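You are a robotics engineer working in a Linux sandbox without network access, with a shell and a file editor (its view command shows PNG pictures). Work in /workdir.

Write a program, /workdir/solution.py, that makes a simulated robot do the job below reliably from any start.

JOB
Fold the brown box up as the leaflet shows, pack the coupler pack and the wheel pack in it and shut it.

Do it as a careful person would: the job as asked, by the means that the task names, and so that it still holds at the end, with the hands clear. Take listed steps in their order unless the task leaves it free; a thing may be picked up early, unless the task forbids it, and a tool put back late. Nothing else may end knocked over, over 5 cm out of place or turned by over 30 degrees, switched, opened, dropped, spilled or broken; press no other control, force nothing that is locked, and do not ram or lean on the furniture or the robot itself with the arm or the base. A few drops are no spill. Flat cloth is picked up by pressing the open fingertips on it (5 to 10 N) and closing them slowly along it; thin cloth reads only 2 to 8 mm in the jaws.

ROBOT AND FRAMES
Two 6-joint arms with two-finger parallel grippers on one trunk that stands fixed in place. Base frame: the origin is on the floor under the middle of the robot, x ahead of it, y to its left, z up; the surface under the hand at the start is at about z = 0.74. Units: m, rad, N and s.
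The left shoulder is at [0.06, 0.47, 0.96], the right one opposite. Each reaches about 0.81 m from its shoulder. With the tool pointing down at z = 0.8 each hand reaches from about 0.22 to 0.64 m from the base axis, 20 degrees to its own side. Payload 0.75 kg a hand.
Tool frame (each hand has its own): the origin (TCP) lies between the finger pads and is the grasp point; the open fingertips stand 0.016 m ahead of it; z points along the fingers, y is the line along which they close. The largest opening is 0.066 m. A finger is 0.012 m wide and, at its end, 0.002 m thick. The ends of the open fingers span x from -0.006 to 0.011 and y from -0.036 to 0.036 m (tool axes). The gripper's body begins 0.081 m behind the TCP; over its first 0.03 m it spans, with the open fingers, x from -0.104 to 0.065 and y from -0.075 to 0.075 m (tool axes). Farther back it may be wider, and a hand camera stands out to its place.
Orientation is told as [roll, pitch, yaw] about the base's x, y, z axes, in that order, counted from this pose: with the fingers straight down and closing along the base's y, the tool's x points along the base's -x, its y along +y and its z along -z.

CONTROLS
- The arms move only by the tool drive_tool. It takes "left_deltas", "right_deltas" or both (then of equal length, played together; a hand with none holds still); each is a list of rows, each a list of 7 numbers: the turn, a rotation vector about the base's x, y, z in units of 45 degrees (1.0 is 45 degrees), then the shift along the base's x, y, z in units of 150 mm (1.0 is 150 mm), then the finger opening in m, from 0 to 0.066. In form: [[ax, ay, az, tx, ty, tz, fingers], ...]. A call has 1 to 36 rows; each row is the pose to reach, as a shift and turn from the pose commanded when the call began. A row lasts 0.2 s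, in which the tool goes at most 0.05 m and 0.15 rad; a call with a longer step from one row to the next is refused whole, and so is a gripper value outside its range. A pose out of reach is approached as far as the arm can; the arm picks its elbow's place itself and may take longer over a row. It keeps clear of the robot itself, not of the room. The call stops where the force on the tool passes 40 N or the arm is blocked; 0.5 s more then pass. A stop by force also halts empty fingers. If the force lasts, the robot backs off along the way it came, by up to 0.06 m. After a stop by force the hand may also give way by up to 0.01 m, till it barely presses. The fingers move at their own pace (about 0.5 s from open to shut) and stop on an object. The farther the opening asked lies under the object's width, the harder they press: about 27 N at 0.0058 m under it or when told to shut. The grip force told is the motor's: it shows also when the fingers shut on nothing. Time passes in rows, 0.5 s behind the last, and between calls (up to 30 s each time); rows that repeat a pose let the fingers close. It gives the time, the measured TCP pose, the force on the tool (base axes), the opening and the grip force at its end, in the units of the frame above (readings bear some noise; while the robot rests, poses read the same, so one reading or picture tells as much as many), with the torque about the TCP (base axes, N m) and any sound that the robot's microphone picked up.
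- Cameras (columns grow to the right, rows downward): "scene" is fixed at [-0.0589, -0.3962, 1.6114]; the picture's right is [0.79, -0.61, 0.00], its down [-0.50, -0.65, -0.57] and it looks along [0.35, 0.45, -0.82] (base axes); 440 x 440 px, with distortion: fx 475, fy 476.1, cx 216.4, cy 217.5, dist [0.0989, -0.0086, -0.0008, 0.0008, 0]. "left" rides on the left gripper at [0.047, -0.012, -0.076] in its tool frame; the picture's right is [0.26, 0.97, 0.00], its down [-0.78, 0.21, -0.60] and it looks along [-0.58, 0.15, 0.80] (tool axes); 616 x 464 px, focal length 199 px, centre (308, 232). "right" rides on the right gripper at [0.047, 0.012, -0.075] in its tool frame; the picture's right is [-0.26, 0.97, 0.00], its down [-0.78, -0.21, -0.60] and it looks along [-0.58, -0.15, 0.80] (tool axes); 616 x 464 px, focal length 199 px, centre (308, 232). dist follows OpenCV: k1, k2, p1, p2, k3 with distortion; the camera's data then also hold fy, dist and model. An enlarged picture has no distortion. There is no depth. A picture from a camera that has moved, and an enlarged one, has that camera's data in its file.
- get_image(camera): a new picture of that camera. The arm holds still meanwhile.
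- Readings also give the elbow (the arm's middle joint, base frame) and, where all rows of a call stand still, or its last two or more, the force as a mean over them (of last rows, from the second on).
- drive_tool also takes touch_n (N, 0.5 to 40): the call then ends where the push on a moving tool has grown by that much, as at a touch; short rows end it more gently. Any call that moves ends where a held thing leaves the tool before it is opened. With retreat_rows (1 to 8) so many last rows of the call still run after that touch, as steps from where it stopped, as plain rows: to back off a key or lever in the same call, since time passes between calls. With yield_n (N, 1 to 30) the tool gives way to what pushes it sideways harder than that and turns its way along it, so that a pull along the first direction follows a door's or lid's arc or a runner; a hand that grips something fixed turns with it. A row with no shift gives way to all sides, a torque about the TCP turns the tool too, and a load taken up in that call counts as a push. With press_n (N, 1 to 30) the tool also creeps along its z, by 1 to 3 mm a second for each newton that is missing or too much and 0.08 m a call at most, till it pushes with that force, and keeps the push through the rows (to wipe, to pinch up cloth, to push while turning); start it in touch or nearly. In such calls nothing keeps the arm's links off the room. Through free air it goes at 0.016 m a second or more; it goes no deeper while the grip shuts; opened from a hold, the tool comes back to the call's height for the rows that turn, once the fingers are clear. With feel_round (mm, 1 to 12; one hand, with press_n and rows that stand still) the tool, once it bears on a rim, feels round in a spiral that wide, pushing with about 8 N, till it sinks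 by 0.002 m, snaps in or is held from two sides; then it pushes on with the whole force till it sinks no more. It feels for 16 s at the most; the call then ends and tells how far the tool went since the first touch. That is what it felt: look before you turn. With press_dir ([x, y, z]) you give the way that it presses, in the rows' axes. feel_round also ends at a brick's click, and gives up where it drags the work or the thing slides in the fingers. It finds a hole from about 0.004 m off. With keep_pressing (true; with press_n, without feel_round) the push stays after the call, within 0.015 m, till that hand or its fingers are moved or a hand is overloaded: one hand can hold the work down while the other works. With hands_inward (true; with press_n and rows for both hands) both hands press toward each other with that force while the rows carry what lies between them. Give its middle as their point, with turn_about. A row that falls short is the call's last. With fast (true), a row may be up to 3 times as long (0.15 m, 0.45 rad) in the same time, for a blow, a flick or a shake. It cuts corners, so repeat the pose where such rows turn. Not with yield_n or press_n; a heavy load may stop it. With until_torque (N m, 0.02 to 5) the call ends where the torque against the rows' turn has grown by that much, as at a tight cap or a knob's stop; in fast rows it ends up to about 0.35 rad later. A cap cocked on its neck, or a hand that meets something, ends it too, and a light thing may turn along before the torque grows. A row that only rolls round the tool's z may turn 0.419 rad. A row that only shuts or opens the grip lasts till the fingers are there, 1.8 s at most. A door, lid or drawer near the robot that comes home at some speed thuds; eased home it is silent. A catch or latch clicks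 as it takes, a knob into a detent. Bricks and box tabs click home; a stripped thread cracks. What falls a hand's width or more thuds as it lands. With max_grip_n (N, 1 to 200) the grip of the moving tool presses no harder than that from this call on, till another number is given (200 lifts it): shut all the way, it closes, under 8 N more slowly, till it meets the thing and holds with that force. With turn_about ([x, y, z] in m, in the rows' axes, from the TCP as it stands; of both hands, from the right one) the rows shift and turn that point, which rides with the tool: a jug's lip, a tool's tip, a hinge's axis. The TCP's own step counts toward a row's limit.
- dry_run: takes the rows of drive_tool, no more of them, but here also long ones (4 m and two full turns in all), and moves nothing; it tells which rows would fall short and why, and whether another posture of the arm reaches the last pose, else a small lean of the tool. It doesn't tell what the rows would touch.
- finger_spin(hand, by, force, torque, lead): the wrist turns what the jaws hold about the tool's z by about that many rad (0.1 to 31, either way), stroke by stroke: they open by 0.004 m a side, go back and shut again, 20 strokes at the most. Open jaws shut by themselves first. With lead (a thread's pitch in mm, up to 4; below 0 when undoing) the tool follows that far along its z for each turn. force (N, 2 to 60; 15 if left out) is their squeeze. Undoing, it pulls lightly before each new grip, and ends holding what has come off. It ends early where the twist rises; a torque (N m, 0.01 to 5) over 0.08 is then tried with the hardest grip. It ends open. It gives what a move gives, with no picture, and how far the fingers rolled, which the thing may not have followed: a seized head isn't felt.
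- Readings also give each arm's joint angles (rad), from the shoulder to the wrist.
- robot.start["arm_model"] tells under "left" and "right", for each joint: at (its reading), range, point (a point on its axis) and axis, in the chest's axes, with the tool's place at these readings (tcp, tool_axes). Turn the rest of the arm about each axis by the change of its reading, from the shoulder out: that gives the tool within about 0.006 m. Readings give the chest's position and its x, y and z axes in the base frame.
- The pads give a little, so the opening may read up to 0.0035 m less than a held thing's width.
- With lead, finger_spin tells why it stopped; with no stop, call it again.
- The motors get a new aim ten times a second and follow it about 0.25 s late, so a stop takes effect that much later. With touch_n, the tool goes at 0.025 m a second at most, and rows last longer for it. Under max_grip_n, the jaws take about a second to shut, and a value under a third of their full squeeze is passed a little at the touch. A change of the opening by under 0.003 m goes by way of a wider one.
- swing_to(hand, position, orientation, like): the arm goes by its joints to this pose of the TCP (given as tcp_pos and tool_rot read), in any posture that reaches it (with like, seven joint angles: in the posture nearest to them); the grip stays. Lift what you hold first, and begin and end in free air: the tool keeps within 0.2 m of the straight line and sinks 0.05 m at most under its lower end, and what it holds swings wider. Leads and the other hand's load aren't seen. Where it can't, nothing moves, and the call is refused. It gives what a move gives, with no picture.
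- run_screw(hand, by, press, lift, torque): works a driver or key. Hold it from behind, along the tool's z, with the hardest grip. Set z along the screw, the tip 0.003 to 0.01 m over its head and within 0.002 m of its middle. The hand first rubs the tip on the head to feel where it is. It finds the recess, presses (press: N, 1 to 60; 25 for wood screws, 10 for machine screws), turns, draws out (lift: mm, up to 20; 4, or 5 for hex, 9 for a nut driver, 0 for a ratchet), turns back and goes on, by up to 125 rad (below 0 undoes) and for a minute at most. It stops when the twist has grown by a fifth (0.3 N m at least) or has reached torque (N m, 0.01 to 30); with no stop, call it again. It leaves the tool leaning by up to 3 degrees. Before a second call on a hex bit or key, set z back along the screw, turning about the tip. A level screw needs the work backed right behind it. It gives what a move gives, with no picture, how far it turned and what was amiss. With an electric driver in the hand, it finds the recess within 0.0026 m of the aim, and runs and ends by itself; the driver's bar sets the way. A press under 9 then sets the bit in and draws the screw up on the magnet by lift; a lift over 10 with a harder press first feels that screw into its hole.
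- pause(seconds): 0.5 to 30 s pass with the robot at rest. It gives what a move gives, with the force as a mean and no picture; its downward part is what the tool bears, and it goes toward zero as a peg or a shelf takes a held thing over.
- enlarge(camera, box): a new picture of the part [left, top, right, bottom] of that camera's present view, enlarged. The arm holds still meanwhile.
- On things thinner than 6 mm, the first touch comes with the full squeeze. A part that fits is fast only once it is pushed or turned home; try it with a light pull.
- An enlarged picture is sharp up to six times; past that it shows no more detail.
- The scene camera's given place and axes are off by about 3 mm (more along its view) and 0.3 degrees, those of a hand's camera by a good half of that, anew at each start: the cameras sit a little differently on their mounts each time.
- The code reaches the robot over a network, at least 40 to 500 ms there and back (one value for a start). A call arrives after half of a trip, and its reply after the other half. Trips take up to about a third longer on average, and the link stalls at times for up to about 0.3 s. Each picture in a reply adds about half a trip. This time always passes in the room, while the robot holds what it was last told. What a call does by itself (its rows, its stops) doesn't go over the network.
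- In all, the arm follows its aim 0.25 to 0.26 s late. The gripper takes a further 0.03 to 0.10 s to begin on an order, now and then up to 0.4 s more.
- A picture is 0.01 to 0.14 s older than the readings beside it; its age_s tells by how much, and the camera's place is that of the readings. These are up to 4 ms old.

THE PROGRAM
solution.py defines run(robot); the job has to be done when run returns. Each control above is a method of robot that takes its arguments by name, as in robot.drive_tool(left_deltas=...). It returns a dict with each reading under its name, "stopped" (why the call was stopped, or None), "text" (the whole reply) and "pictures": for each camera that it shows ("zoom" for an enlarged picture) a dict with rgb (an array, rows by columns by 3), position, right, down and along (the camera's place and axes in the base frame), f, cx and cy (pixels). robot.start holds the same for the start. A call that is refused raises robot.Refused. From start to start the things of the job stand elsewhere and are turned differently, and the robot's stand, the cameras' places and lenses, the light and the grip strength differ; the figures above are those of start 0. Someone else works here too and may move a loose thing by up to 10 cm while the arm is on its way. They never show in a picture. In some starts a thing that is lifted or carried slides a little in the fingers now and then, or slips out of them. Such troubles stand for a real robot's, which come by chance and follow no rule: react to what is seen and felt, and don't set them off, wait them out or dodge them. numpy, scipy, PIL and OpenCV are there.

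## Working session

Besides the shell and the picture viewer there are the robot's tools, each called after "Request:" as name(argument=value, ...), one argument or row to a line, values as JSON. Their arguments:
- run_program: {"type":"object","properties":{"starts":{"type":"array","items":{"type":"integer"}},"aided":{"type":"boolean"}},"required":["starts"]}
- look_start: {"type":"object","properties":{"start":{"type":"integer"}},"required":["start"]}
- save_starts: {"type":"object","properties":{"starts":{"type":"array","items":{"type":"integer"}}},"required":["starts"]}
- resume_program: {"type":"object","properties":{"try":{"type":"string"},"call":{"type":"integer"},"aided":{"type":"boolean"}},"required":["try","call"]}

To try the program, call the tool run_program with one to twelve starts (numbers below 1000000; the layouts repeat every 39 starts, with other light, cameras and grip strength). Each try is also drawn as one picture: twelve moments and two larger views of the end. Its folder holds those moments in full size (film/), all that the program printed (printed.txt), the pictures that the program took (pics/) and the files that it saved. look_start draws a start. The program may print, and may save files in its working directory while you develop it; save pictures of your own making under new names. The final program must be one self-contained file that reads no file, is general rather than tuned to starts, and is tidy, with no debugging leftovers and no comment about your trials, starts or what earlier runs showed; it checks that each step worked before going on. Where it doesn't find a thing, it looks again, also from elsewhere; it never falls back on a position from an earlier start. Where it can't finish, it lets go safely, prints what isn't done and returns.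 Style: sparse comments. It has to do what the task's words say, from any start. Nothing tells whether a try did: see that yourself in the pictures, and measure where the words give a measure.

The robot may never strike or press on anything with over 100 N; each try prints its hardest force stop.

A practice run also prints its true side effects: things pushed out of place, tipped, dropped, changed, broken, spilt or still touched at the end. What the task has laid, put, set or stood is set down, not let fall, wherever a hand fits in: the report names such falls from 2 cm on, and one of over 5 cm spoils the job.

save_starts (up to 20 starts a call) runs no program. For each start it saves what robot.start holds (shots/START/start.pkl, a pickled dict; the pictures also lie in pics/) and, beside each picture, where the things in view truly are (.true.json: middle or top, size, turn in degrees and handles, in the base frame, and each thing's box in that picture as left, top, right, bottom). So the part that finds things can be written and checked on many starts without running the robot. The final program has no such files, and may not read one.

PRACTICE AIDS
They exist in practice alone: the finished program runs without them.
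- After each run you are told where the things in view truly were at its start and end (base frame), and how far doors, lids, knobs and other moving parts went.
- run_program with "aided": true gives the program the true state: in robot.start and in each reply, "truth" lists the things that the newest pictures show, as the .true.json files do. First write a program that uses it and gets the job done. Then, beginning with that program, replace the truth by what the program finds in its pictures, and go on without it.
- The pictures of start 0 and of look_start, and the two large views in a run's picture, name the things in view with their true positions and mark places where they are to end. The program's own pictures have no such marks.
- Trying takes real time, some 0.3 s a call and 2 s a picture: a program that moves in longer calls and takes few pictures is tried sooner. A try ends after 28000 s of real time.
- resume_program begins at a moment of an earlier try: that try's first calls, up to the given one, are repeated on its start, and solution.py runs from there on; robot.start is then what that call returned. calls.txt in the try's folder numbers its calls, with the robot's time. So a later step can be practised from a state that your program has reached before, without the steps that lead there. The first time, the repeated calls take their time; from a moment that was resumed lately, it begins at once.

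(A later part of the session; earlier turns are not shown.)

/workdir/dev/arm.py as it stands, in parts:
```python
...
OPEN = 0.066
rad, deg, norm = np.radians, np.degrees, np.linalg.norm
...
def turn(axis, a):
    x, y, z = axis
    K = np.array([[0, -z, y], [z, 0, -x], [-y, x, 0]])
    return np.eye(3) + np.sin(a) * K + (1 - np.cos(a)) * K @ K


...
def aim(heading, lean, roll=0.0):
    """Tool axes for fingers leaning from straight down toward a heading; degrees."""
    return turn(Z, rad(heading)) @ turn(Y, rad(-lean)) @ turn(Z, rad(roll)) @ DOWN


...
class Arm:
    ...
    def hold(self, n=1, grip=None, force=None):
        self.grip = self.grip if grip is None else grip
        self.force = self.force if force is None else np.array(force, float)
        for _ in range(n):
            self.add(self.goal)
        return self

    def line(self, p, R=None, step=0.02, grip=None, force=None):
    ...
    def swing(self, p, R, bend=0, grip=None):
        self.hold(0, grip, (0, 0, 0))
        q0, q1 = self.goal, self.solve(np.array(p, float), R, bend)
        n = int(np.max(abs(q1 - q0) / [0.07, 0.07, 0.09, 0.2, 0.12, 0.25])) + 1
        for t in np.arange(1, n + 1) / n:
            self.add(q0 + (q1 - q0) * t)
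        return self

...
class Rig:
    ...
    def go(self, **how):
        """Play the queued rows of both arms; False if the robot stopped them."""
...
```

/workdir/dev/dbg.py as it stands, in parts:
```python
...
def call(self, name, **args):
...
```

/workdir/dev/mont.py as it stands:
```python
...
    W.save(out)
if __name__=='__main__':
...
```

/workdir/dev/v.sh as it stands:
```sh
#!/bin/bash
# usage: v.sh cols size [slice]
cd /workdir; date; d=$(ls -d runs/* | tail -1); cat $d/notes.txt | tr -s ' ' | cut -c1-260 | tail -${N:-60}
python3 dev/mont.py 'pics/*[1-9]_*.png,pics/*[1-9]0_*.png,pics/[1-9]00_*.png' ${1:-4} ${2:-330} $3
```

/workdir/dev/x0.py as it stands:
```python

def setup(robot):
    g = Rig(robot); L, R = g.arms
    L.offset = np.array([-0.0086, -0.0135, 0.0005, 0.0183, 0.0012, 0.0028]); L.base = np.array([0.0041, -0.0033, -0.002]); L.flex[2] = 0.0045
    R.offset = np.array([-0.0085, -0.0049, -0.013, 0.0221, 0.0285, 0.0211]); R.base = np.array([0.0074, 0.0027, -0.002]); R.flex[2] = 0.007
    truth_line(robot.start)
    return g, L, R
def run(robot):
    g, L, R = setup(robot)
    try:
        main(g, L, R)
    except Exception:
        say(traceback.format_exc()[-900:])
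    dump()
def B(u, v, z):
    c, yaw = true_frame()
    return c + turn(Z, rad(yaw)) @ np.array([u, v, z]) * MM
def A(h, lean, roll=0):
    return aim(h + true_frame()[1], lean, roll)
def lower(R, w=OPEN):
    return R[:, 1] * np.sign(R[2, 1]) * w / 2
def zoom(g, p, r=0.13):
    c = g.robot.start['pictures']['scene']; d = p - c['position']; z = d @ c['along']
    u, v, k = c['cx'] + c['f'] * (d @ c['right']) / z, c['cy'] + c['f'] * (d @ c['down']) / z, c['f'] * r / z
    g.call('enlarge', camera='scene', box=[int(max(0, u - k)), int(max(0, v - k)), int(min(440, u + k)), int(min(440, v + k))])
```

Request:
run_program(
  starts=[1],
  aided=true,
)

```text
start 1: the program ran to its end; ended at 14 s after 16 calls; force stops 0; side effects: none; picture: runs/011_start1/film.png
truly, at the start (base frame, m): brown box middle [0.357, -0.009, 0.741], turned -8.0 degrees; coupler pack middle [0.313, 0.369, 0.748], turned 94.0 degrees; brown box inside top [0.357, -0.008, 0.743], turned -8.0 degrees; wheel pack middle [0.481, -0.398, 0.748], turned 45.0 degrees; brown box inner wall middle [0.337, -0.16, 0.741], turned to -0.0 degrees (shut 90.0, open 0.0); brown box right front ear middle [0.465, -0.12, 0.741], turned to -0.0 degrees (shut 90.0, open 0.0); brown box wall top middle [0.34, -0.132, 0.741], turned to -0.0 degrees (shut 90.0, open 0.0); brown box front wall middle [0.344, -0.103, 0.741], turned to -0.0 degrees (shut 90.0, open 0.0); brown box back wall middle [0.37, 0.084, 0.741], turned to -0.0 degrees (shut 90.0, open 0.0); brown box lid middle [0.382, 0.173, 0.741], turned to -0.0 degrees (shut 90.0, open 0.0); brown box right side middle [0.478, -0.026, 0.741], turned to 0.0 degrees (shut 90.0, open 0.0); brown box left back ear middle [0.249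, 0.1, 0.741], turned to 0.0 degrees (shut 90.0, open 0.0); brown box left lid wing middle [0.272, 0.191, 0.741], turned to 0.0 degrees (shut 90.0, open 0.0); brown box left front ear middle [0.223, -0.087, 0.741], turned to -0.0 degrees (shut 90.0, open 0.0); brown box lid flap middle [0.393, 0.257, 0.741], turned to 0.0 degrees (shut 90.0, open 0.0); brown box left side middle [0.236, 0.007, 0.741], turned to 0.0 degrees (shut 90.0, open 0.0)
truly, at the end (base frame, m): brown box middle [0.353, -0.011, 0.741], turned -9.0 degrees; coupler pack middle [0.313, 0.369, 0.748], turned 94.0 degrees; brown box inside top [0.353, -0.009, 0.743], turned -9.0 degrees; wheel pack middle [0.481, -0.398, 0.748], turned 45.0 degrees; brown box right side middle [0.473, -0.029, 0.742], turned to 0.1 degrees (shut 90.0, open 0.0); brown box right front ear middle [0.459, -0.123, 0.742], turned to 0.3 degrees (shut 90.0, open 0.0); brown box right back ear middle [0.487, 0.064, 0.742], turned to 0.2 degrees (shut 90.0, open 0.0); brown box lid flap middle [0.393, 0.255, 0.742], turned to 0.0 degrees (shut 90.0, open 0.0); brown box lid middle [0.38, 0.171, 0.742], turned to 0.0 degrees (shut 90.0, open 0.0); brown box front wall middle [0.338, -0.105, 0.742], turned to 0.2 degrees (shut 90.0, open 0.0); brown box back wall middle [0.367, 0.083, 0.741], turned to 0.0 degrees (shut 90.0, open 0.0); brown box wall top middle [0.334, -0.133, 0.742], turned to 0.0 degrees (shut 90.0, open 0.0); brown box right lid wing middle [0.491, 0.157, 0.742], turned to 0.1 degrees (shut 90.0, open 0.0); brown box left lid wing middle [0.271, 0.191, 0.742], turned to 0.0 degrees (shut 90.0, open 0.0); brown box inner wall middle [0.33, -0.161, 0.742], turned to 0.0 degrees (shut 90.0, open 0.0);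 brown box left side middle [0.232, 0.007, 0.742], turned to 0.0 degrees (shut 90.0, open 0.0)
truly, parts that move: brown box inner wall turns from 90 (shut) to 0 (open) degrees: -0 at the start, -0 to -0 on the way, 0 at the end; brown box right front ear turns from 90 (shut) to 0 (open) degrees: -0 at the start, -0 to 0.3 on the way, 0.3 at the end; brown box wall top turns from 90 (shut) to 0 (open) degrees: -0 at the start, -0 to -0 on the way, 0 at the end; brown box front wall turns from 90 (shut) to 0 (open) degrees: -0 at the start, -0 to 0.6 on the way, 0.2 at the end; brown box back wall turns from 90 (shut) to 0 (open) degrees: -0 at the start, -0 to 0.1 on the way, 0 at the end; brown box lid turns from 90 (shut) to 0 (open) degrees: -0 at the start, -0.1 to -0 on the way, 0 at the end; brown box right side turns from 90 (shut) to 0 (open) degrees: 0 at the start, 0 to 13.8 on the way, 0.1 at the end; brown box left back ear turns from 90 (shut) to 0 (open) degrees: 0 at the start, 0 to 0 on the way, 0 at the end
```

```bash
/workdir/dev/v.sh
```

```text
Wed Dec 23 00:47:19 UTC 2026
1 drive 3.6 l: e[ 1.4 0.5 -4.2] F[ 8. -4. -3.] w66.0/0 r: e[-0.6 0.8 -1.2] F[-2. -2. 4.] w66.0/0
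2 drive 5.0 r: e[-0.6 1.6 -0.5] F[12. 10. 18.] w65.6/0
3 pic right box [0.357, -0.009, 0.741] -8.0 t0 
4 drive 6.8 r: e[-0.5 0.8 -0.6] F[ 9. 7. 18.] w58.3/9
5 pic right box [0.356, -0.009, 0.741] -8.0 t0 sR=1
6 drive 8.0 r: e[-2.5 -1.4 -0.3] F[11. 11. 5.] w56.8/4
7 pic right box [0.355, -0.01, 0.741] -8.0 t0 sR=14
8 drive 9.3 r: e[-3.7 -1.4 -0. ] F[ 7. 10. 6.] w54.6/0
9 pic right box [0.355, -0.01, 0.741] -8.0 t0 
10 drive 10.6 r: e[-4.4 0.3 0.3] F[-2. 1. 12.] w54.2/0
11 pic right box [0.355, -0.01, 0.741] -8.0 t0 
12 pic scene box [0.355, -0.01, 0.741] -8.0 t0 
13 drive 12.0 r: e[-1.4 -0.4 3.8] F[ 4. 3. 12.] w64.3/0
14 pic right box [0.355, -0.01, 0.741] -8.0 t0 
15 drive 13.7 r: e[-0.7 0.7 0.5] F[ 2. 2. -5.] w66.0/0
16 pic scene box [0.353, -0.011, 0.741] -9.0 t0 
8
```

View /workdir/dev/a.png

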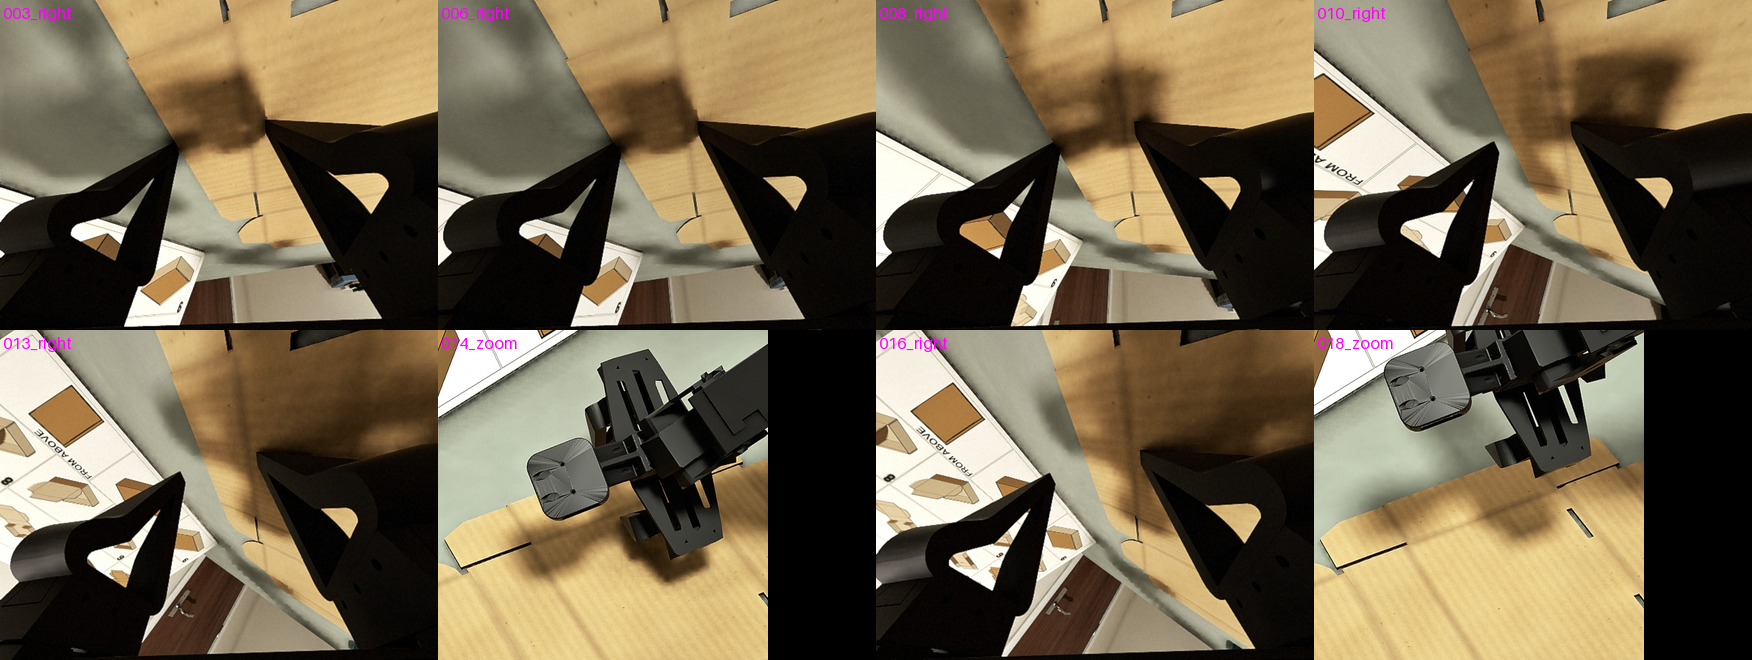

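```bash
cd /workdir && cat > dev/e6.py <<'E'
def main(g, L, R):
    U, V = B(1000, 0, 0) - B(0, 0, 0), B(0, 1000, 0) - B(0, 0, 0)
    R8 = A(90, 8)
    def at(inner, tilt, w):
        return inner + turn(V, rad(-tilt)) @ U * w / 2, turn(V, rad(-tilt)) @ R8
    L.swing(B(30, 200, 120), aim(-70, 40))
    R.swing(*at(B(85, -10, 50), -2, OPEN), bend=1).line(*at(B(85, -10, 12), -2, OPEN), step=0.015)
    p = B(85, -10, 3)
    R.line(*at(p, -2, OPEN), step=0.003).hold(1, force=(0, 0, -14)); g.go()
    R.hold(2, grip=0.045); g.go(max_grip_n=8)
    p = p + U * 0.0035
    for ts in ((2, 6, 10, 15, 20), (25, 30, 35), (40, 45, 50)):
        for t in ts: R.line(*at(p, t, 0.059 - 0.004 * (t / 50) ** 2))
        g.go()
        g.call('get_image', camera='left')
    R.hold(2, grip=OPEN, force=(0, 0, 0)).line(*at(B(75, -10, 80), 0, OPEN)); g.go()
    g.call('get_image', camera='left')
    g.call('pause', seconds=5)
    g.call('get_image', camera='right')
E
cat dev/arm.py dev/dbg.py dev/x0.py dev/e6.py > solution.py
```

```text
(no output)
```

Request:
run_program(
  starts=[1],
  aided=true,
)

```text
start 1: the program ran to its end; ended at 24 s after 12 calls; force stops 0; side effects: none; picture: runs/012_start1/film.png
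truly, at the start (base frame, m): brown box middle [0.357, -0.009, 0.741], turned -8.0 degrees; coupler pack middle [0.313, 0.369, 0.748], turned 94.0 degrees; brown box inside top [0.357, -0.008, 0.743], turned -8.0 degrees; wheel pack middle [0.481, -0.398, 0.748], turned 45.0 degrees; brown box inner wall middle [0.337, -0.16, 0.741], turned to -0.0 degrees (shut 90.0, open 0.0); brown box right front ear middle [0.465, -0.12, 0.741], turned to -0.0 degrees (shut 90.0, open 0.0); brown box wall top middle [0.34, -0.132, 0.741], turned to -0.0 degrees (shut 90.0, open 0.0); brown box front wall middle [0.344, -0.103, 0.741], turned to -0.0 degrees (shut 90.0, open 0.0); brown box back wall middle [0.37, 0.084, 0.741], turned to -0.0 degrees (shut 90.0, open 0.0); brown box lid middle [0.382, 0.173, 0.741], turned to -0.0 degrees (shut 90.0, open 0.0); brown box right side middle [0.478, -0.026, 0.741], turned to 0.0 degrees (shut 90.0, open 0.0); brown box left back ear middle [0.249, 0.1, 0.741], turned to 0.0 degrees (shut 90.0, open 0.0); brown box left lid wing middle [0.272, 0.191, 0.741], turned to 0.0 degrees (shut 90.0, open 0.0); brown box left front ear middle [0.223, -0.087, 0.741], turned to -0.0 degrees (shut 90.0, open 0.0); brown box lid flap middle [0.393, 0.257, 0.741], turned to 0.0 degrees (shut 90.0, open 0.0); brown box left side middle [0.236, 0.007, 0.741], turned to 0.0 degrees (shut 90.0, open 0.0)
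truly, at the end (base frame, m): brown box middle [0.358, -0.011, 0.741], turned -8.0 degrees; coupler pack middle [0.313, 0.369, 0.748], turned 94.0 degrees; brown box inside top [0.358, -0.009, 0.743], turned -8.0 degrees; wheel pack middle [0.481, -0.398, 0.748], turned 45.0 degrees; brown box right side middle [0.479, -0.028, 0.742], turned to 1.1 degrees (shut 90.0, open 0.0); brown box right front ear middle [0.466, -0.122, 0.742], turned to 0.0 degrees (shut 90.0, open 0.0); brown box lid middle [0.383, 0.172, 0.742], turned to -0.0 degrees (shut 90.0, open 0.0); brown box right back ear middle [0.492, 0.066, 0.742], turned to 0.0 degrees (shut 90.0, open 0.0); brown box lid flap middle [0.395, 0.256, 0.742], turned to -0.0 degrees (shut 90.0, open 0.0); brown box right lid wing middle [0.494, 0.159, 0.742], turned to 0.0 degrees (shut 90.0, open 0.0); brown box front wall middle [0.345, -0.105, 0.742], turned to 0.1 degrees (shut 90.0, open 0.0); brown box back wall middle [0.371, 0.083, 0.742], turned to 0.0 degrees (shut 90.0, open 0.0); brown box wall top middle [0.341, -0.133, 0.742], turned to -0.0 degrees (shut 90.0, open 0.0); brown box left lid wing middle [0.274, 0.19, 0.742], turned to -0.0 degrees (shut 90.0, open 0.0); brown box inner wall middle [0.337, -0.162, 0.742], turned to -0.0 degrees (shut 90.0, open 0.0); brown box left back ear middle [0.25, 0.099, 0.742], turned to 0.0 degrees (shut 90.0, open 0.0)
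truly, parts that move: brown box inner wall turns from 90 (shut) to 0 (open) degrees: -0 at the start, -0 to -0 on the way, -0 at the end; brown box right front ear turns from 90 (shut) to 0 (open) degrees: -0 at the start, -0 to -0 on the way, 0 at the end; brown box wall top turns from 90 (shut) to 0 (open) degrees: -0 at the start, -0 to -0 on the way, -0 at the end; brown box front wall turns from 90 (shut) to 0 (open) degrees: -0 at the start, -0 to 0.1 on the way, 0.1 at the end; brown box back wall turns from 90 (shut) to 0 (open) degrees: -0 at the start, -0 to 0.1 on the way, 0 at the end; brown box lid turns from 90 (shut) to 0 (open) degrees: -0 at the start, -0 to -0 on the way, -0 at the end; brown box right side turns from 90 (shut) to 0 (open) degrees: 0 at the start, 0 to 1.1 on the way, 1.1 at the end; brown box left back ear turns from 90 (shut) to 0 (open) degrees: 0 at the start, 0 to 0 on the way, 0 at the end
```

```bash
/workdir/dev/v.sh 5 280
```

```text
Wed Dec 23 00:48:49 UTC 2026
1 drive 5.2 l: e[ 0.4 2.1 -3.2] F[ 5. -2. -6.] w66.0/0 r: e[-1.2 1.7 -0.8] F[12. 11. 20.] w65.5/0
2 drive 10.9 r: e[-2. 1.6 -0.3] F[ 4. 3. 19.] w63.6/9
3 drive 12.6 r: e[-8.9 -0. -3. ] F[4. 9. 7.] w45.1/0
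4 pic left box [0.358, -0.011, 0.741] -8.0 t0 sR=1
5 drive 13.9 r: e[-8.3 0.3 -3.1] F[2. 6. 7.] w44.9/0
6 pic left box [0.358, -0.011, 0.741] -8.0 t0 sR=1
7 drive 15.2 r: e[-6.5 1.5 -3.2] F[-4. -2. 20.] w43.5/0
8 pic left box [0.358, -0.011, 0.741] -8.0 t0 sR=1
9 drive 17.9 r: e[2.1 0.1 1.2] F[-11. -11. 1.] w65.6/0
10 pic left box [0.358, -0.011, 0.741] -8.0 t0 sR=1
11 pause 23.5
12 pic right box [0.358, -0.011, 0.741] -8.0 t0 sR=1
5
```

View /workdir/dev/a.png

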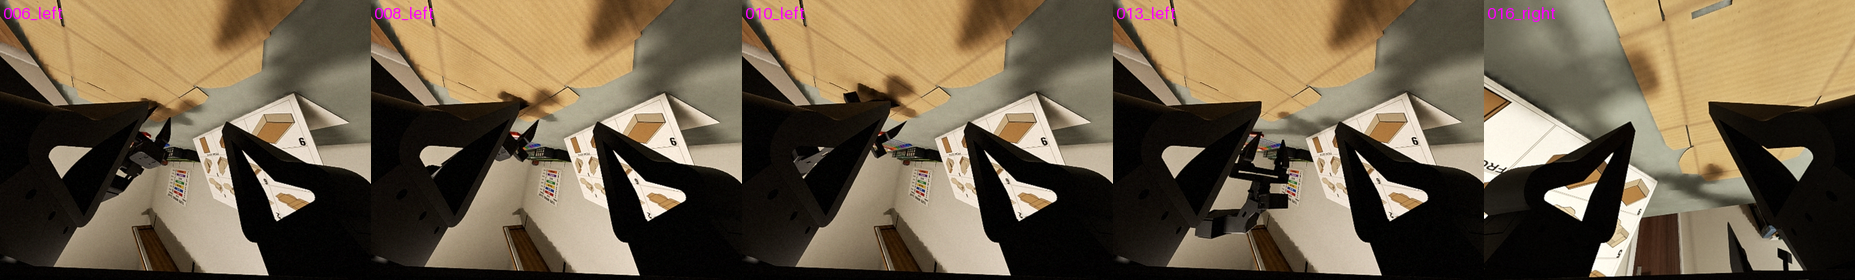

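```bash
cd /workdir && ls && ls dev runs && cat dev/arm.py
```

```text
dev
pics
runs
shots
solution.py
start0
dev:
a.png
arm.py
b.png
cal.pkl
cal.py
cal2.py
cal3.py
cal4.py
cal5.py
cal6.py
cal7.py
dbg.py
e1.py
e2.py
e3.py
e4.py
e5.py
e6.py
fing.py
geo.py
kin.py
kin0.py
lib0.py
mont.py
ov.py
ov0.png
ov12.png
ov24.png
ov36.png
top.py
trk.py
v.sh
x0.py

runs:
003_start8
004_start8
005_start1
005_start8
006_start8
007_start8
008_start1
009_start1
010_start1
011_start1
012_start1
import cv2
import numpy as np
from scipy.spatial.transform import Rotation

SIDES = ('left', 'right')
SIGN = {'left': 1.0, 'right': -1.0}
X, Y, Z = np.eye(3)
DOWN = np.diag([-1.0, 1.0, -1.0])
MM = 1e-3
OPEN = 0.066
rad, deg, norm = np.radians, np.degrees, np.linalg.norm

AXES = (Z, Y, Y, Z, Y, Z)
LINKS = np.array([[0, 0, 0], [0.0595, 0, 0.3], [0, 0, 0.2], [0, 0, 0.1], [0, 0, 0.1048], [0, 0, 0.095]])
UPPER, FORE, HAND, KINK = np.hypot(0.0595, 0.3), 0.3, 0.1998, np.arctan2(0.0595, 0.3)
LOW = np.array([-3.0, -1.75, 0.3, -3.0, -1.78, -3.0])
HIGH = np.array([3.0, 1.2, 2.95, 3.0, 2.15, 3.0])
TIP = np.array([0.004, 0, 0.016])
SAG = np.array([0, 3.95, 2.5, 5.0, 10.0, 0]) * 1e-3
STICK = np.array([3.0, 7.0, 4.0, 4.5, 4.5, 3.0]) * 1e-3
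STICK_LOAD = np.array([0, 1.9, 1.6, 0, 3.5, 0]) * 1e-3
SOFT = np.array([6.0, 3.8, 4.4, 25.0, 25.0, 25.0]) * 1e-3


class Trouble(Exception):
    pass


def turn(axis, a):
    x, y, z = axis
    K = np.array([[0, -z, y], [z, 0, -x], [-y, x, 0]])
    return np.eye(3) + np.sin(a) * K + (1 - np.cos(a)) * K @ K


def exp(v):
    a = norm(v)
    return turn(np.asarray(v) / a, a) if a > 1e-12 else np.eye(3)


def log(R):
    return Rotation.from_matrix(R).as_rotvec()


def wrap(a):
    return (a + np.pi) % (2 * np.pi) - np.pi


def aim(heading, lean, roll=0.0):
    """Tool axes for fingers leaning from straight down toward a heading; degrees."""
    return turn(Z, rad(heading)) @ turn(Y, rad(-lean)) @ turn(Z, rad(roll)) @ DOWN


def shoulder(side):
    return np.array([0.06, 0.47 * SIGN[side], 0.96])


def chain(side, q):
    p, R, points, axes = shoulder(side), np.eye(3), [], []
    for axis, a, link in zip(AXES, q, LINKS):
        points.append(p)
        axes.append(R @ axis)
        R = R @ turn(axis, a)
        p = p + R @ link
    return p, R, np.array(points), np.array(axes)


def gravity(side, q):
    _, R, P, A = chain(side, q)
    mass = np.array([0, 0.8, 0.32, 0.41, 0.12, 0.65])
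    at = np.array([P[0], (P[1] + 2 * P[2]) / 3, (P[2] + P[3]) / 2, (P[3] + P[4]) / 2, (P[4] + P[5]) / 2, P[5] - 0.01 * R[:, 0]])
    lever = np.cumsum((mass[:, None] * at)[::-1], 0)[::-1] - np.cumsum(mass[::-1])[::-1, None] * P
    return 9.81 * (A[:, 1] * lever[:, 0] - A[:, 0] * lever[:, 1])


def postures(side, p, R):
    w = p - HAND * R[:, 2] - shoulder(side)
    c = (w @ w - UPPER ** 2 - FORE ** 2) / (2 * UPPER * FORE)
    if abs(c) > 1:
        return []
    bend = np.arccos(c)
    waist = np.arctan2(w[1], w[0])
    lift = np.arctan2(np.hypot(w[0], w[1]), w[2]) - np.arctan2(FORE * np.sin(bend), UPPER + FORE * c)
    M = (turn(Z, waist) @ turn(Y, lift + bend)).T @ R
    a, b, c = np.arctan2(M[1, 2], M[0, 2]), np.arccos(np.clip(M[2, 2], -1, 1)), np.arctan2(M[2, 1], -M[2, 0])
    both = [np.array([waist, lift - KINK, bend + KINK, *w]) for w in ((a, b, c), (wrap(a + np.pi), -b, wrap(c + np.pi)))]
    return [q for q in both if np.all(q > LOW) and np.all(q < HIGH)]


class Arm:
    """One arm: its calibration, what it was last told, and the rows queued for it."""

    def __init__(self, side, reply):
        self.side = side
        self.offset, self.base = np.zeros(6), np.zeros(3)
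        self.flex = np.array([0, 0, 0.004, 0, 0, 0])
        self.read(reply)
        self.sent = chain(side, self.q - SAG * gravity(side, self.q))[:2]
        self.goal, self.way = self.q, np.zeros(6)
        self.grip, self.force = float(np.clip(self.width, 0, OPEN)), np.zeros(3)
        self.rows = []

    def read(self, reply):
        m = -SIGN[self.side]
        self.q = np.delete(reply[self.side + '_joint angles'], 2) * [m, 1, 1, m, 1, m]
        self.width = reply[self.side + '_width']
        self.felt = np.array(reply[self.side + '_wrist_force'])

    def pose(self, q=None):
        """True place of the point between the fingertips, and the tool's axes."""
        q = self.q if q is None else q
        p, R = chain(self.side, q + self.offset + self.flex * gravity(self.side, q))[:2]
        return p + self.base + R @ TIP, R

    def options(self, p, R):
        return [q - self.offset - self.flex * gravity(self.side, q) for q in postures(self.side, p - R @ TIP - self.base, R)]

    def solve(self, p, R, bend=0):
        found = [q for q in self.options(p, R) if q[4] * bend >= 0]
        if not found:
            raise Trouble(f'the {self.side} hand cannot reach {np.round(p, 3)}')
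        return min(found, key=lambda q: norm(q - self.goal))

    def add(self, q):
        self.rows.append((q, self.grip, self.force))
        self.goal = q

    def hold(self, n=1, grip=None, force=None):
        self.grip = self.grip if grip is None else grip
        self.force = self.force if force is None else np.array(force, float)
        for _ in range(n):
            self.add(self.goal)
        return self

    def line(self, p, R=None, step=0.02, grip=None, force=None):
        self.hold(0, grip, force)
        p0, R0 = self.pose(self.goal)
        spin = np.zeros(3) if R is None else log(R @ R0.T)
        n = int(max(norm(p - p0) / step, norm(spin) / 0.12)) + 1
        for t in np.arange(1, n + 1) / n:
            self.add(self.solve(p0 + (p - p0) * t, exp(spin * t) @ R0))
        return self

    def shift(self, by, **how):
        return self.line(self.pose(self.goal)[0] + by, **how)

    def swing(self, p, R, bend=0, grip=None):
        self.hold(0, grip, (0, 0, 0))
        q0, q1 = self.goal, self.solve(np.array(p, float), R, bend)
        n = int(np.max(abs(q1 - q0) / [0.07, 0.07, 0.09, 0.2, 0.12, 0.25])) + 1
        for t in np.arange(1, n + 1) / n:
            self.add(q0 + (q1 - q0) * t)
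        return self

    def orders(self, last):
        """Poses to command for the queued rows, led by the joints' sag and friction."""
        out = []
        for q, grip, force in self.rows:
            self.way = np.clip(self.way + (q - last) / 0.002, -1, 1)
            last = q
            g = gravity(self.side, q)
            p, R, P, A = chain(self.side, q)
            push = SOFT * (np.cross(A, p + R @ TIP - P) @ force)
            out.append((*chain(self.side, q - SAG * g + self.way * (STICK + STICK_LOAD * abs(g)) + push)[:2], grip))
        self.rows = []
        return out


class Rig:
    def __init__(self, robot):
        self.robot = robot
        self.arms = self.left, self.right = [Arm(s, robot.start) for s in SIDES]
        self.heard = ''

    def call(self, name, **args):
        reply = getattr(self.robot, name)(**args)
        if 'left_tcp_pos' in reply:
            for arm in self.arms:
                arm.read(reply)
        return reply

    def sync(self):
        n = max(len(arm.rows) for arm in self.arms)
        for arm in self.arms:
            arm.hold(n - len(arm.rows))

    def go(self, **how):
        """Play the queued rows of both arms; False if the robot stopped them."""
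        busy = [arm for arm in self.arms if arm.rows]
        if len(busy) == 2:
            self.sync()
        last, rows = [arm.sent for arm in busy], []
        for row in zip(*[arm.orders(getattr(arm, 'was', arm.q)) for arm in busy]):
            moves = [(p - p0, log(R @ R0.T)) for (p, R, _), (p0, R0) in zip(row, last)]
            n = int(max(max(norm(d) / 0.049, norm(w) / 0.148) for d, w in moves)) + 1
            for t in np.arange(1, n + 1) / n:
                rows.append([(p0 + d * t, exp(w * t) @ R0, r[2]) for (d, w), (p0, R0), r in zip(moves, last, row)])
            last = [r[:2] for r in row]
        self.heard = ''
        for k in range(0, len(rows), 36):
            args = dict(how)
            for arm, part in zip(busy, zip(*rows[k:k + 36])):
                p0, R0 = arm.sent
                args[arm.side + '_deltas'] = [np.r_[log(R @ R0.T) / rad(45), (p - p0) / 0.15, grip].tolist() for p, R, grip in part]
                arm.sent, arm.was = part[-1][:2], arm.goal
            reply = self.call('drive_tool', **args)
            self.heard += reply['text']
            if reply['stopped'] or 'out of reach' in reply['text']:
                for arm in busy:
                    arm.sent = chain(arm.side, arm.q)[:2]
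                    arm.goal = arm.was = arm.q
                return False
        return True
```

```bash
cd /workdir && cat dev/dbg.py dev/x0.py dev/e6.py dev/v.sh && cat shots/1/pics/*scene*.true.json | head -c 5000
```

```text
import pickle, time, traceback
np.set_printoptions(precision=1, suppress=True, linewidth=200)
LOG = []
SHORT = {'left side': 'sL', 'right side': 'sR', 'left front ear': 'feL', 'right front ear': 'feR', 'left back ear': 'beL', 'right back ear': 'beR', 'front wall': 'front', 'wall top': 'top', 'inner wall': 'inner', 'back wall': 'back', 'lid': 'lid', 'left lid wing': 'wL', 'right lid wing': 'wR', 'lid flap': 'flap'}
TRUTH = {}
NOTES = []
def say(*a):
    NOTES.append(' '.join(str(x) for x in a))
def truth_line(reply):
    T = {t['name']: t for t in reply.get('truth', [])}
    TRUTH.update(T)
    b = T.get('brown box')
    return (f"box {b['centre']} {b['yaw']} t{b['tilt']} " if b else '') + ' '.join(f"{v}={T['brown box ' + k]['now']:.0f}" for k, v in SHORT.items() if 'brown box ' + k in T and abs(T['brown box ' + k]['now']) > 0.7)
_call = Rig.call
def call(self, name, **args):
    t = time.time()
    r = _call(self, name, **args)
    LOG.append((name, args, r, {a.side: (a.goal, a.q) for a in self.arms}))
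    odd = [l[:150] for l in r['text'].split('\n') if not l.startswith(('left_', 'right_', 'chest', 'clock', 'taken', 'stops so far')) and 'joints allow' not in l]
    if r['pictures']:
        say(len(LOG), 'pic', args['camera'], truth_line(r))
    else:
        truth_line(r)
        say(len(LOG), name[:5], r.get('clock'), *[f"{a.side[0]}: e{(a.pose()[0] - a.pose(a.goal)[0]) * 1000} F{a.felt.round()} w{a.width * 1000:.1f}/{r[a.side + '_grasp_force']:.0f}" + (' BRANCH' if abs(a.q - a.goal).max() > 0.6 else '') for a in self.arms if a.side + '_deltas' in args], *odd)
    return r
Rig.call = call
def dump():
    pickle.dump(LOG, open('log.pkl', 'wb'))
    open('notes.txt', 'w').write('\n'.join(NOTES) + '\n')
def true_frame():
    b = TRUTH['brown box']
    return np.array([*b['centre'][:2], 0.74]), b['yaw']

def setup(robot):
    g = Rig(robot); L, R = g.arms
    L.offset = np.array([-0.0086, -0.0135, 0.0005, 0.0183, 0.0012, 0.0028]); L.base = np.array([0.0041, -0.0033, -0.002]); L.flex[2] = 0.0045
    R.offset = np.array([-0.0085, -0.0049, -0.013, 0.0221, 0.0285, 0.0211]); R.base = np.array([0.0074, 0.0027, -0.002]); R.flex[2] = 0.007
    truth_line(robot.start)
    return g, L, R
def run(robot):
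    g, L, R = setup(robot)
    try:
        main(g, L, R)
    except Exception:
        say(traceback.format_exc()[-900:])
    dump()
def B(u, v, z):
    c, yaw = true_frame()
    return c + turn(Z, rad(yaw)) @ np.array([u, v, z]) * MM
def A(h, lean, roll=0):
    return aim(h + true_frame()[1], lean, roll)
def lower(R, w=OPEN):
    return R[:, 1] * np.sign(R[2, 1]) * w / 2
def zoom(g, p, r=0.13):
    c = g.robot.start['pictures']['scene']; d = p - c['position']; z = d @ c['along']
    u, v, k = c['cx'] + c['f'] * (d @ c['right']) / z, c['cy'] + c['f'] * (d @ c['down']) / z, c['f'] * r / z
    g.call('enlarge', camera='scene', box=[int(max(0, u - k)), int(max(0, v - k)), int(min(440, u + k)), int(min(440, v + k))])
def main(g, L, R):
    U, V = B(1000, 0, 0) - B(0, 0, 0), B(0, 1000, 0) - B(0, 0, 0)
    R8 = A(90, 8)
    def at(inner, tilt, w):
        return inner + turn(V, rad(-tilt)) @ U * w / 2, turn(V, rad(-tilt)) @ R8
    L.swing(B(30, 200, 120), aim(-70, 40))
    R.swing(*at(B(85, -10, 50), -2, OPEN), bend=1).line(*at(B(85, -10, 12), -2, OPEN), step=0.015)
    p = B(85, -10, 3)
    R.line(*at(p, -2, OPEN), step=0.003).hold(1, force=(0, 0, -14)); g.go()
    R.hold(2, grip=0.045); g.go(max_grip_n=8)
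    p = p + U * 0.0035
    for ts in ((2, 6, 10, 15, 20), (25, 30, 35), (40, 45, 50)):
        for t in ts: R.line(*at(p, t, 0.059 - 0.004 * (t / 50) ** 2))
        g.go()
        g.call('get_image', camera='left')
    R.hold(2, grip=OPEN, force=(0, 0, 0)).line(*at(B(75, -10, 80), 0, OPEN)); g.go()
    g.call('get_image', camera='left')
    g.call('pause', seconds=5)
    g.call('get_image', camera='right')
#!/bin/bash
# usage: v.sh cols size [slice]
cd /workdir; date; d=$(ls -d runs/* | tail -1); cat $d/notes.txt | tr -s ' ' | cut -c1-260 | tail -${N:-60}
python3 dev/mont.py 'pics/*[1-9]_*.png,pics/*[1-9]0_*.png,pics/[1-9]00_*.png' ${1:-4} ${2:-330} $3
{"time_s": 0.0, "things": [{"name": "brown box", "centre": [0.357, -0.009, 0.741], "size": [0.193, 0.138, 0.003], "yaw": -8.0, "tilt": 0, "foot_top_z": [0.74, 0.743], "box": [163, 217, 251, 290]}, {"name": "coupler pack", "centre": [0.313, 0.369, 0.748], "size": [0.075, 0.05, 0.017], "yaw": 94.0, "tilt": 0, "foot_top_z": [0.74, 0.757], "box": [35, 327, 87, 372]}, {"name": "brown box inside", "top": [0.357, -0.008, 0.743], "size": [0.166, 0.101], "yaw": -8.0}, {"name": "wheel pack", "centre": [0.481, -0.398, 0.748], "size": [0.075, 0.05, 0.017], "yaw": 45.0, "tilt": 0, "foot_top_z": [0.74, 0.757], "box": [272, 159, 298, 175]}, {"name": "brown box inner wall", "centre": [0.337, -0.16, 0.741], "handles": [[0.334, -0.177, 0.741]], "moves": "turns", "axis": [-0.99, 0.13, 0.0], "pivot": [0.34, -0.135, 0.741], "now": -0.0, "shut_open": [90.0, 0.0], "box": [230, 206, 285, 256]}, {"name": "brown box right front ear", "centre": [0.465, -0.12, 0.741], "handles": [[0.458, -0.142, 0.741]], "moves": "turns", "axis": [-0.99, 0.13, 0.0], "pivot": [0.47, -0.091, 0.741], "now": -0.0, "shut_open": [90.0, 0.0], "box": [201, 202, 228, 217]}, {"name":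 "brown box wall top", "centre": [0.34, -0.132, 0.741], "moves": "turns", "axis": [-0.99, 0.13, 0.0], "pivot": [0.341, -0.128, 0.741], "now": -0.0, "shut_open": [90.0, 0.0], "box": [228, 211, 270, 257]}, {"name": "brown box front wall", "centre": [0.344, -0.103, 0.741], "moves": "turns", "axis": [-0.99, 0.13, 0.0], "pivot": [0.348, -0.078, 0.741], "now": -0.0, "shut_open": [90.0, 0.0], "box": [211, 211, 269, 266]}, {"name": "brown box back wall", "centre": [0.37, 0.084, 0.741], "moves": "turns", "axis": [0.99, -0.13, 0.0], "pivot": [0.366, 0.059, 0.741], "now": -0.0, "shut_open": [90.0, 0.0], "box": [144, 236, 198, 299]}, {"name": "brown box lid", "centre": [0.382, 0.173, 0.741], "moves": "turns", "axis": [0.99, -0.13, 0.0], "pivot": [0.373, 0.11, 0.741], "now": -0.0, "shut_open": [90.0, 0.0], "box": [93, 244, 177, 323]}, {"name": "brown box right side", "centre": [0.478, -0.026, 0.741], "moves": "turns", "axis": [-0.13, -0.99, 0.0], "pivot": [0.453, -0.022, 0.741], "now": 0.0, "shut_open": [90.0, 0.0], "box": [156, 207, 209, 236]}, {"name": "brown box left back ear", "centre": [0.249, 0.1, 0.741], "handles": [[0.262, 0.121, 0.741]], "moves": "turns", "axis": [0.99, -0.13, 0.0], "pivot": [0.244, 0.072, 0.741], "now": 0.0, "shut_open": [90.0, 0.0], "box": [177, 290, 208, 313]}, {"name": "brown box left lid wing", "centre": [0.272, 0.191, 0.741], "handles": [[0.258, 0.205, 0.741]], "moves": "turns", "axis": [0.13, 0.99, 0.0], "pivot": [0.29, 0.186, 0.741], "now": 0.0, "shut_open": [90.0, 0.0], "box": [125, 298, 175, 334]}, {"name": "brown box left front ear", "centre": [0.223, -0.087, 0.741], "handles": [[0.23, -0.111, 0.741]], "moves": "turns", "axis": [-0.99, 0.13, 0.0], "pivot": [0.227, -0.058, 0.741], "now": -0.0, "shut_open": [90.0, 0.0], "box": [250, 258, 273, 272]},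 {"name": "brown box lid flap", "centre": [0.393, 0.257, 0.741], "handles": [[0.395, 0.271, 0.741]], "moves": "turns", "axis": [0.99, -0.13, 0.0], "pivot": [0.39, 0.236, 0.741], "now": 0.0, "shut_open": [90.0, 0.0], "box": [78, 265, 121, 326]}, {"name": "brown box left side", "centre": [0.236, 0.007, 0.741], "moves": "turns", "axis": [0.13, 0.99, 0.0], "pivot": [0.261, 0.003, 0.741], "now": 0.0, "shut_open": [90.0, 0.0], "box": [200, 266, 254, 300]}]}
```

View /workdir/start0/pics/000_scene.png

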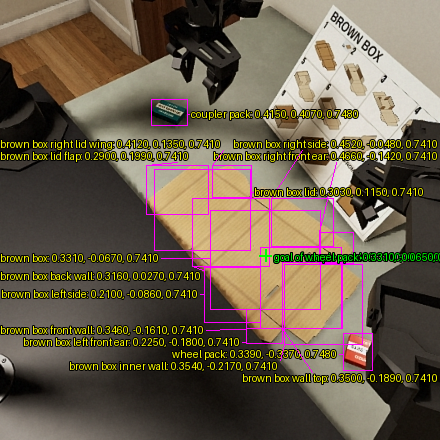

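```bash
cd /workdir && ls pics start0/pics runs/003_start8/pics runs/004_start8/pics | head -60; cat dev/mont.py; cat runs/011_start1/notes.txt | cut -c1-220
```

```text
pics:

runs/003_start8/pics:
000_left.json
000_left.png
000_right.json
000_right.png
000_scene.json
000_scene.png
001_zoom.json
001_zoom.png
002_zoom.json
002_zoom.png
003_zoom.json
003_zoom.png

runs/004_start8/pics:
000_left.json
000_left.png
000_right.json
000_right.png
000_scene.json
000_scene.png
002_right.json
002_right.png
004_right.json
004_right.png
007_right.json
007_right.png
009_right.json
009_right.png
012_right.json
012_right.png

start0/pics:
000_left.json
000_left.png
000_right.json
000_right.png
000_scene.json
000_scene.png
import sys,glob
from PIL import Image,ImageDraw
def mont(files,cols,size,out='dev/a.png'):
    ims=[Image.open(f).convert('RGB') if isinstance(f,str) else Image.fromarray(f) for f in files]
    ims=[m.resize((int(m.width*size/m.height),size),Image.LANCZOS) for m in ims]
    w=max(m.width for m in ims); rows=-(-len(ims)//cols)
    W=Image.new('RGB',(w*cols,size*rows))
    for i,m in enumerate(ims):
        if isinstance(files[i],str): ImageDraw.Draw(m).text((3,3),files[i].split('/')[-1][:-4],fill=(255,0,255),font_size=16)
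        W.paste(m,(w*(i%cols),size*(i//cols)))
    W.save(out)
if __name__=='__main__':
    pat,cols,size=sys.argv[1],int(sys.argv[2]),int(sys.argv[3])
    d=sorted(glob.glob('runs/*'))[-1]
    fs=sorted(sum([glob.glob(p if p.startswith('runs') else d+'/'+p) for p in pat.split(',')],[]))
    if len(sys.argv)>4: fs=eval('fs['+sys.argv[4]+']') if ':' in sys.argv[4] else [fs[int(i)] for i in sys.argv[4].split(',')]
    print(len(fs)); mont(fs,cols,size)
1 drive 3.6 l: e[ 1.4  0.5 -4.2] F[ 8. -4. -3.] w66.0/0 r: e[-0.6  0.8 -1.2] F[-2. -2.  4.] w66.0/0
2 drive 5.0 r: e[-0.6  1.6 -0.5] F[12. 10. 18.] w65.6/0
3 pic right box [0.357, -0.009, 0.741] -8.0 t0 
4 drive 6.8 r: e[-0.5  0.8 -0.6] F[ 9.  7. 18.] w58.3/9
5 pic right box [0.356, -0.009, 0.741] -8.0 t0 sR=1
6 drive 8.0 r: e[-2.5 -1.4 -0.3] F[11. 11.  5.] w56.8/4
7 pic right box [0.355, -0.01, 0.741] -8.0 t0 sR=14
8 drive 9.3 r: e[-3.7 -1.4 -0. ] F[ 7. 10.  6.] w54.6/0
9 pic right box [0.355, -0.01, 0.741] -8.0 t0 
10 drive 10.6 r: e[-4.4  0.3  0.3] F[-2.  1. 12.] w54.2/0
11 pic right box [0.355, -0.01, 0.741] -8.0 t0 
12 pic scene box [0.355, -0.01, 0.741] -8.0 t0 
13 drive 12.0 r: e[-1.4 -0.4  3.8] F[ 4.  3. 12.] w64.3/0
14 pic right box [0.355, -0.01, 0.741] -8.0 t0 
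15 drive 13.7 r: e[-0.7  0.7  0.5] F[ 2.  2. -5.] w66.0/0
16 pic scene box [0.353, -0.011, 0.741] -9.0 t0 
```

```bash
cd /workdir && python3 dev/mont.py 'runs/003_start8/pics/*zoom.png' 3 600
```

```text
3
```

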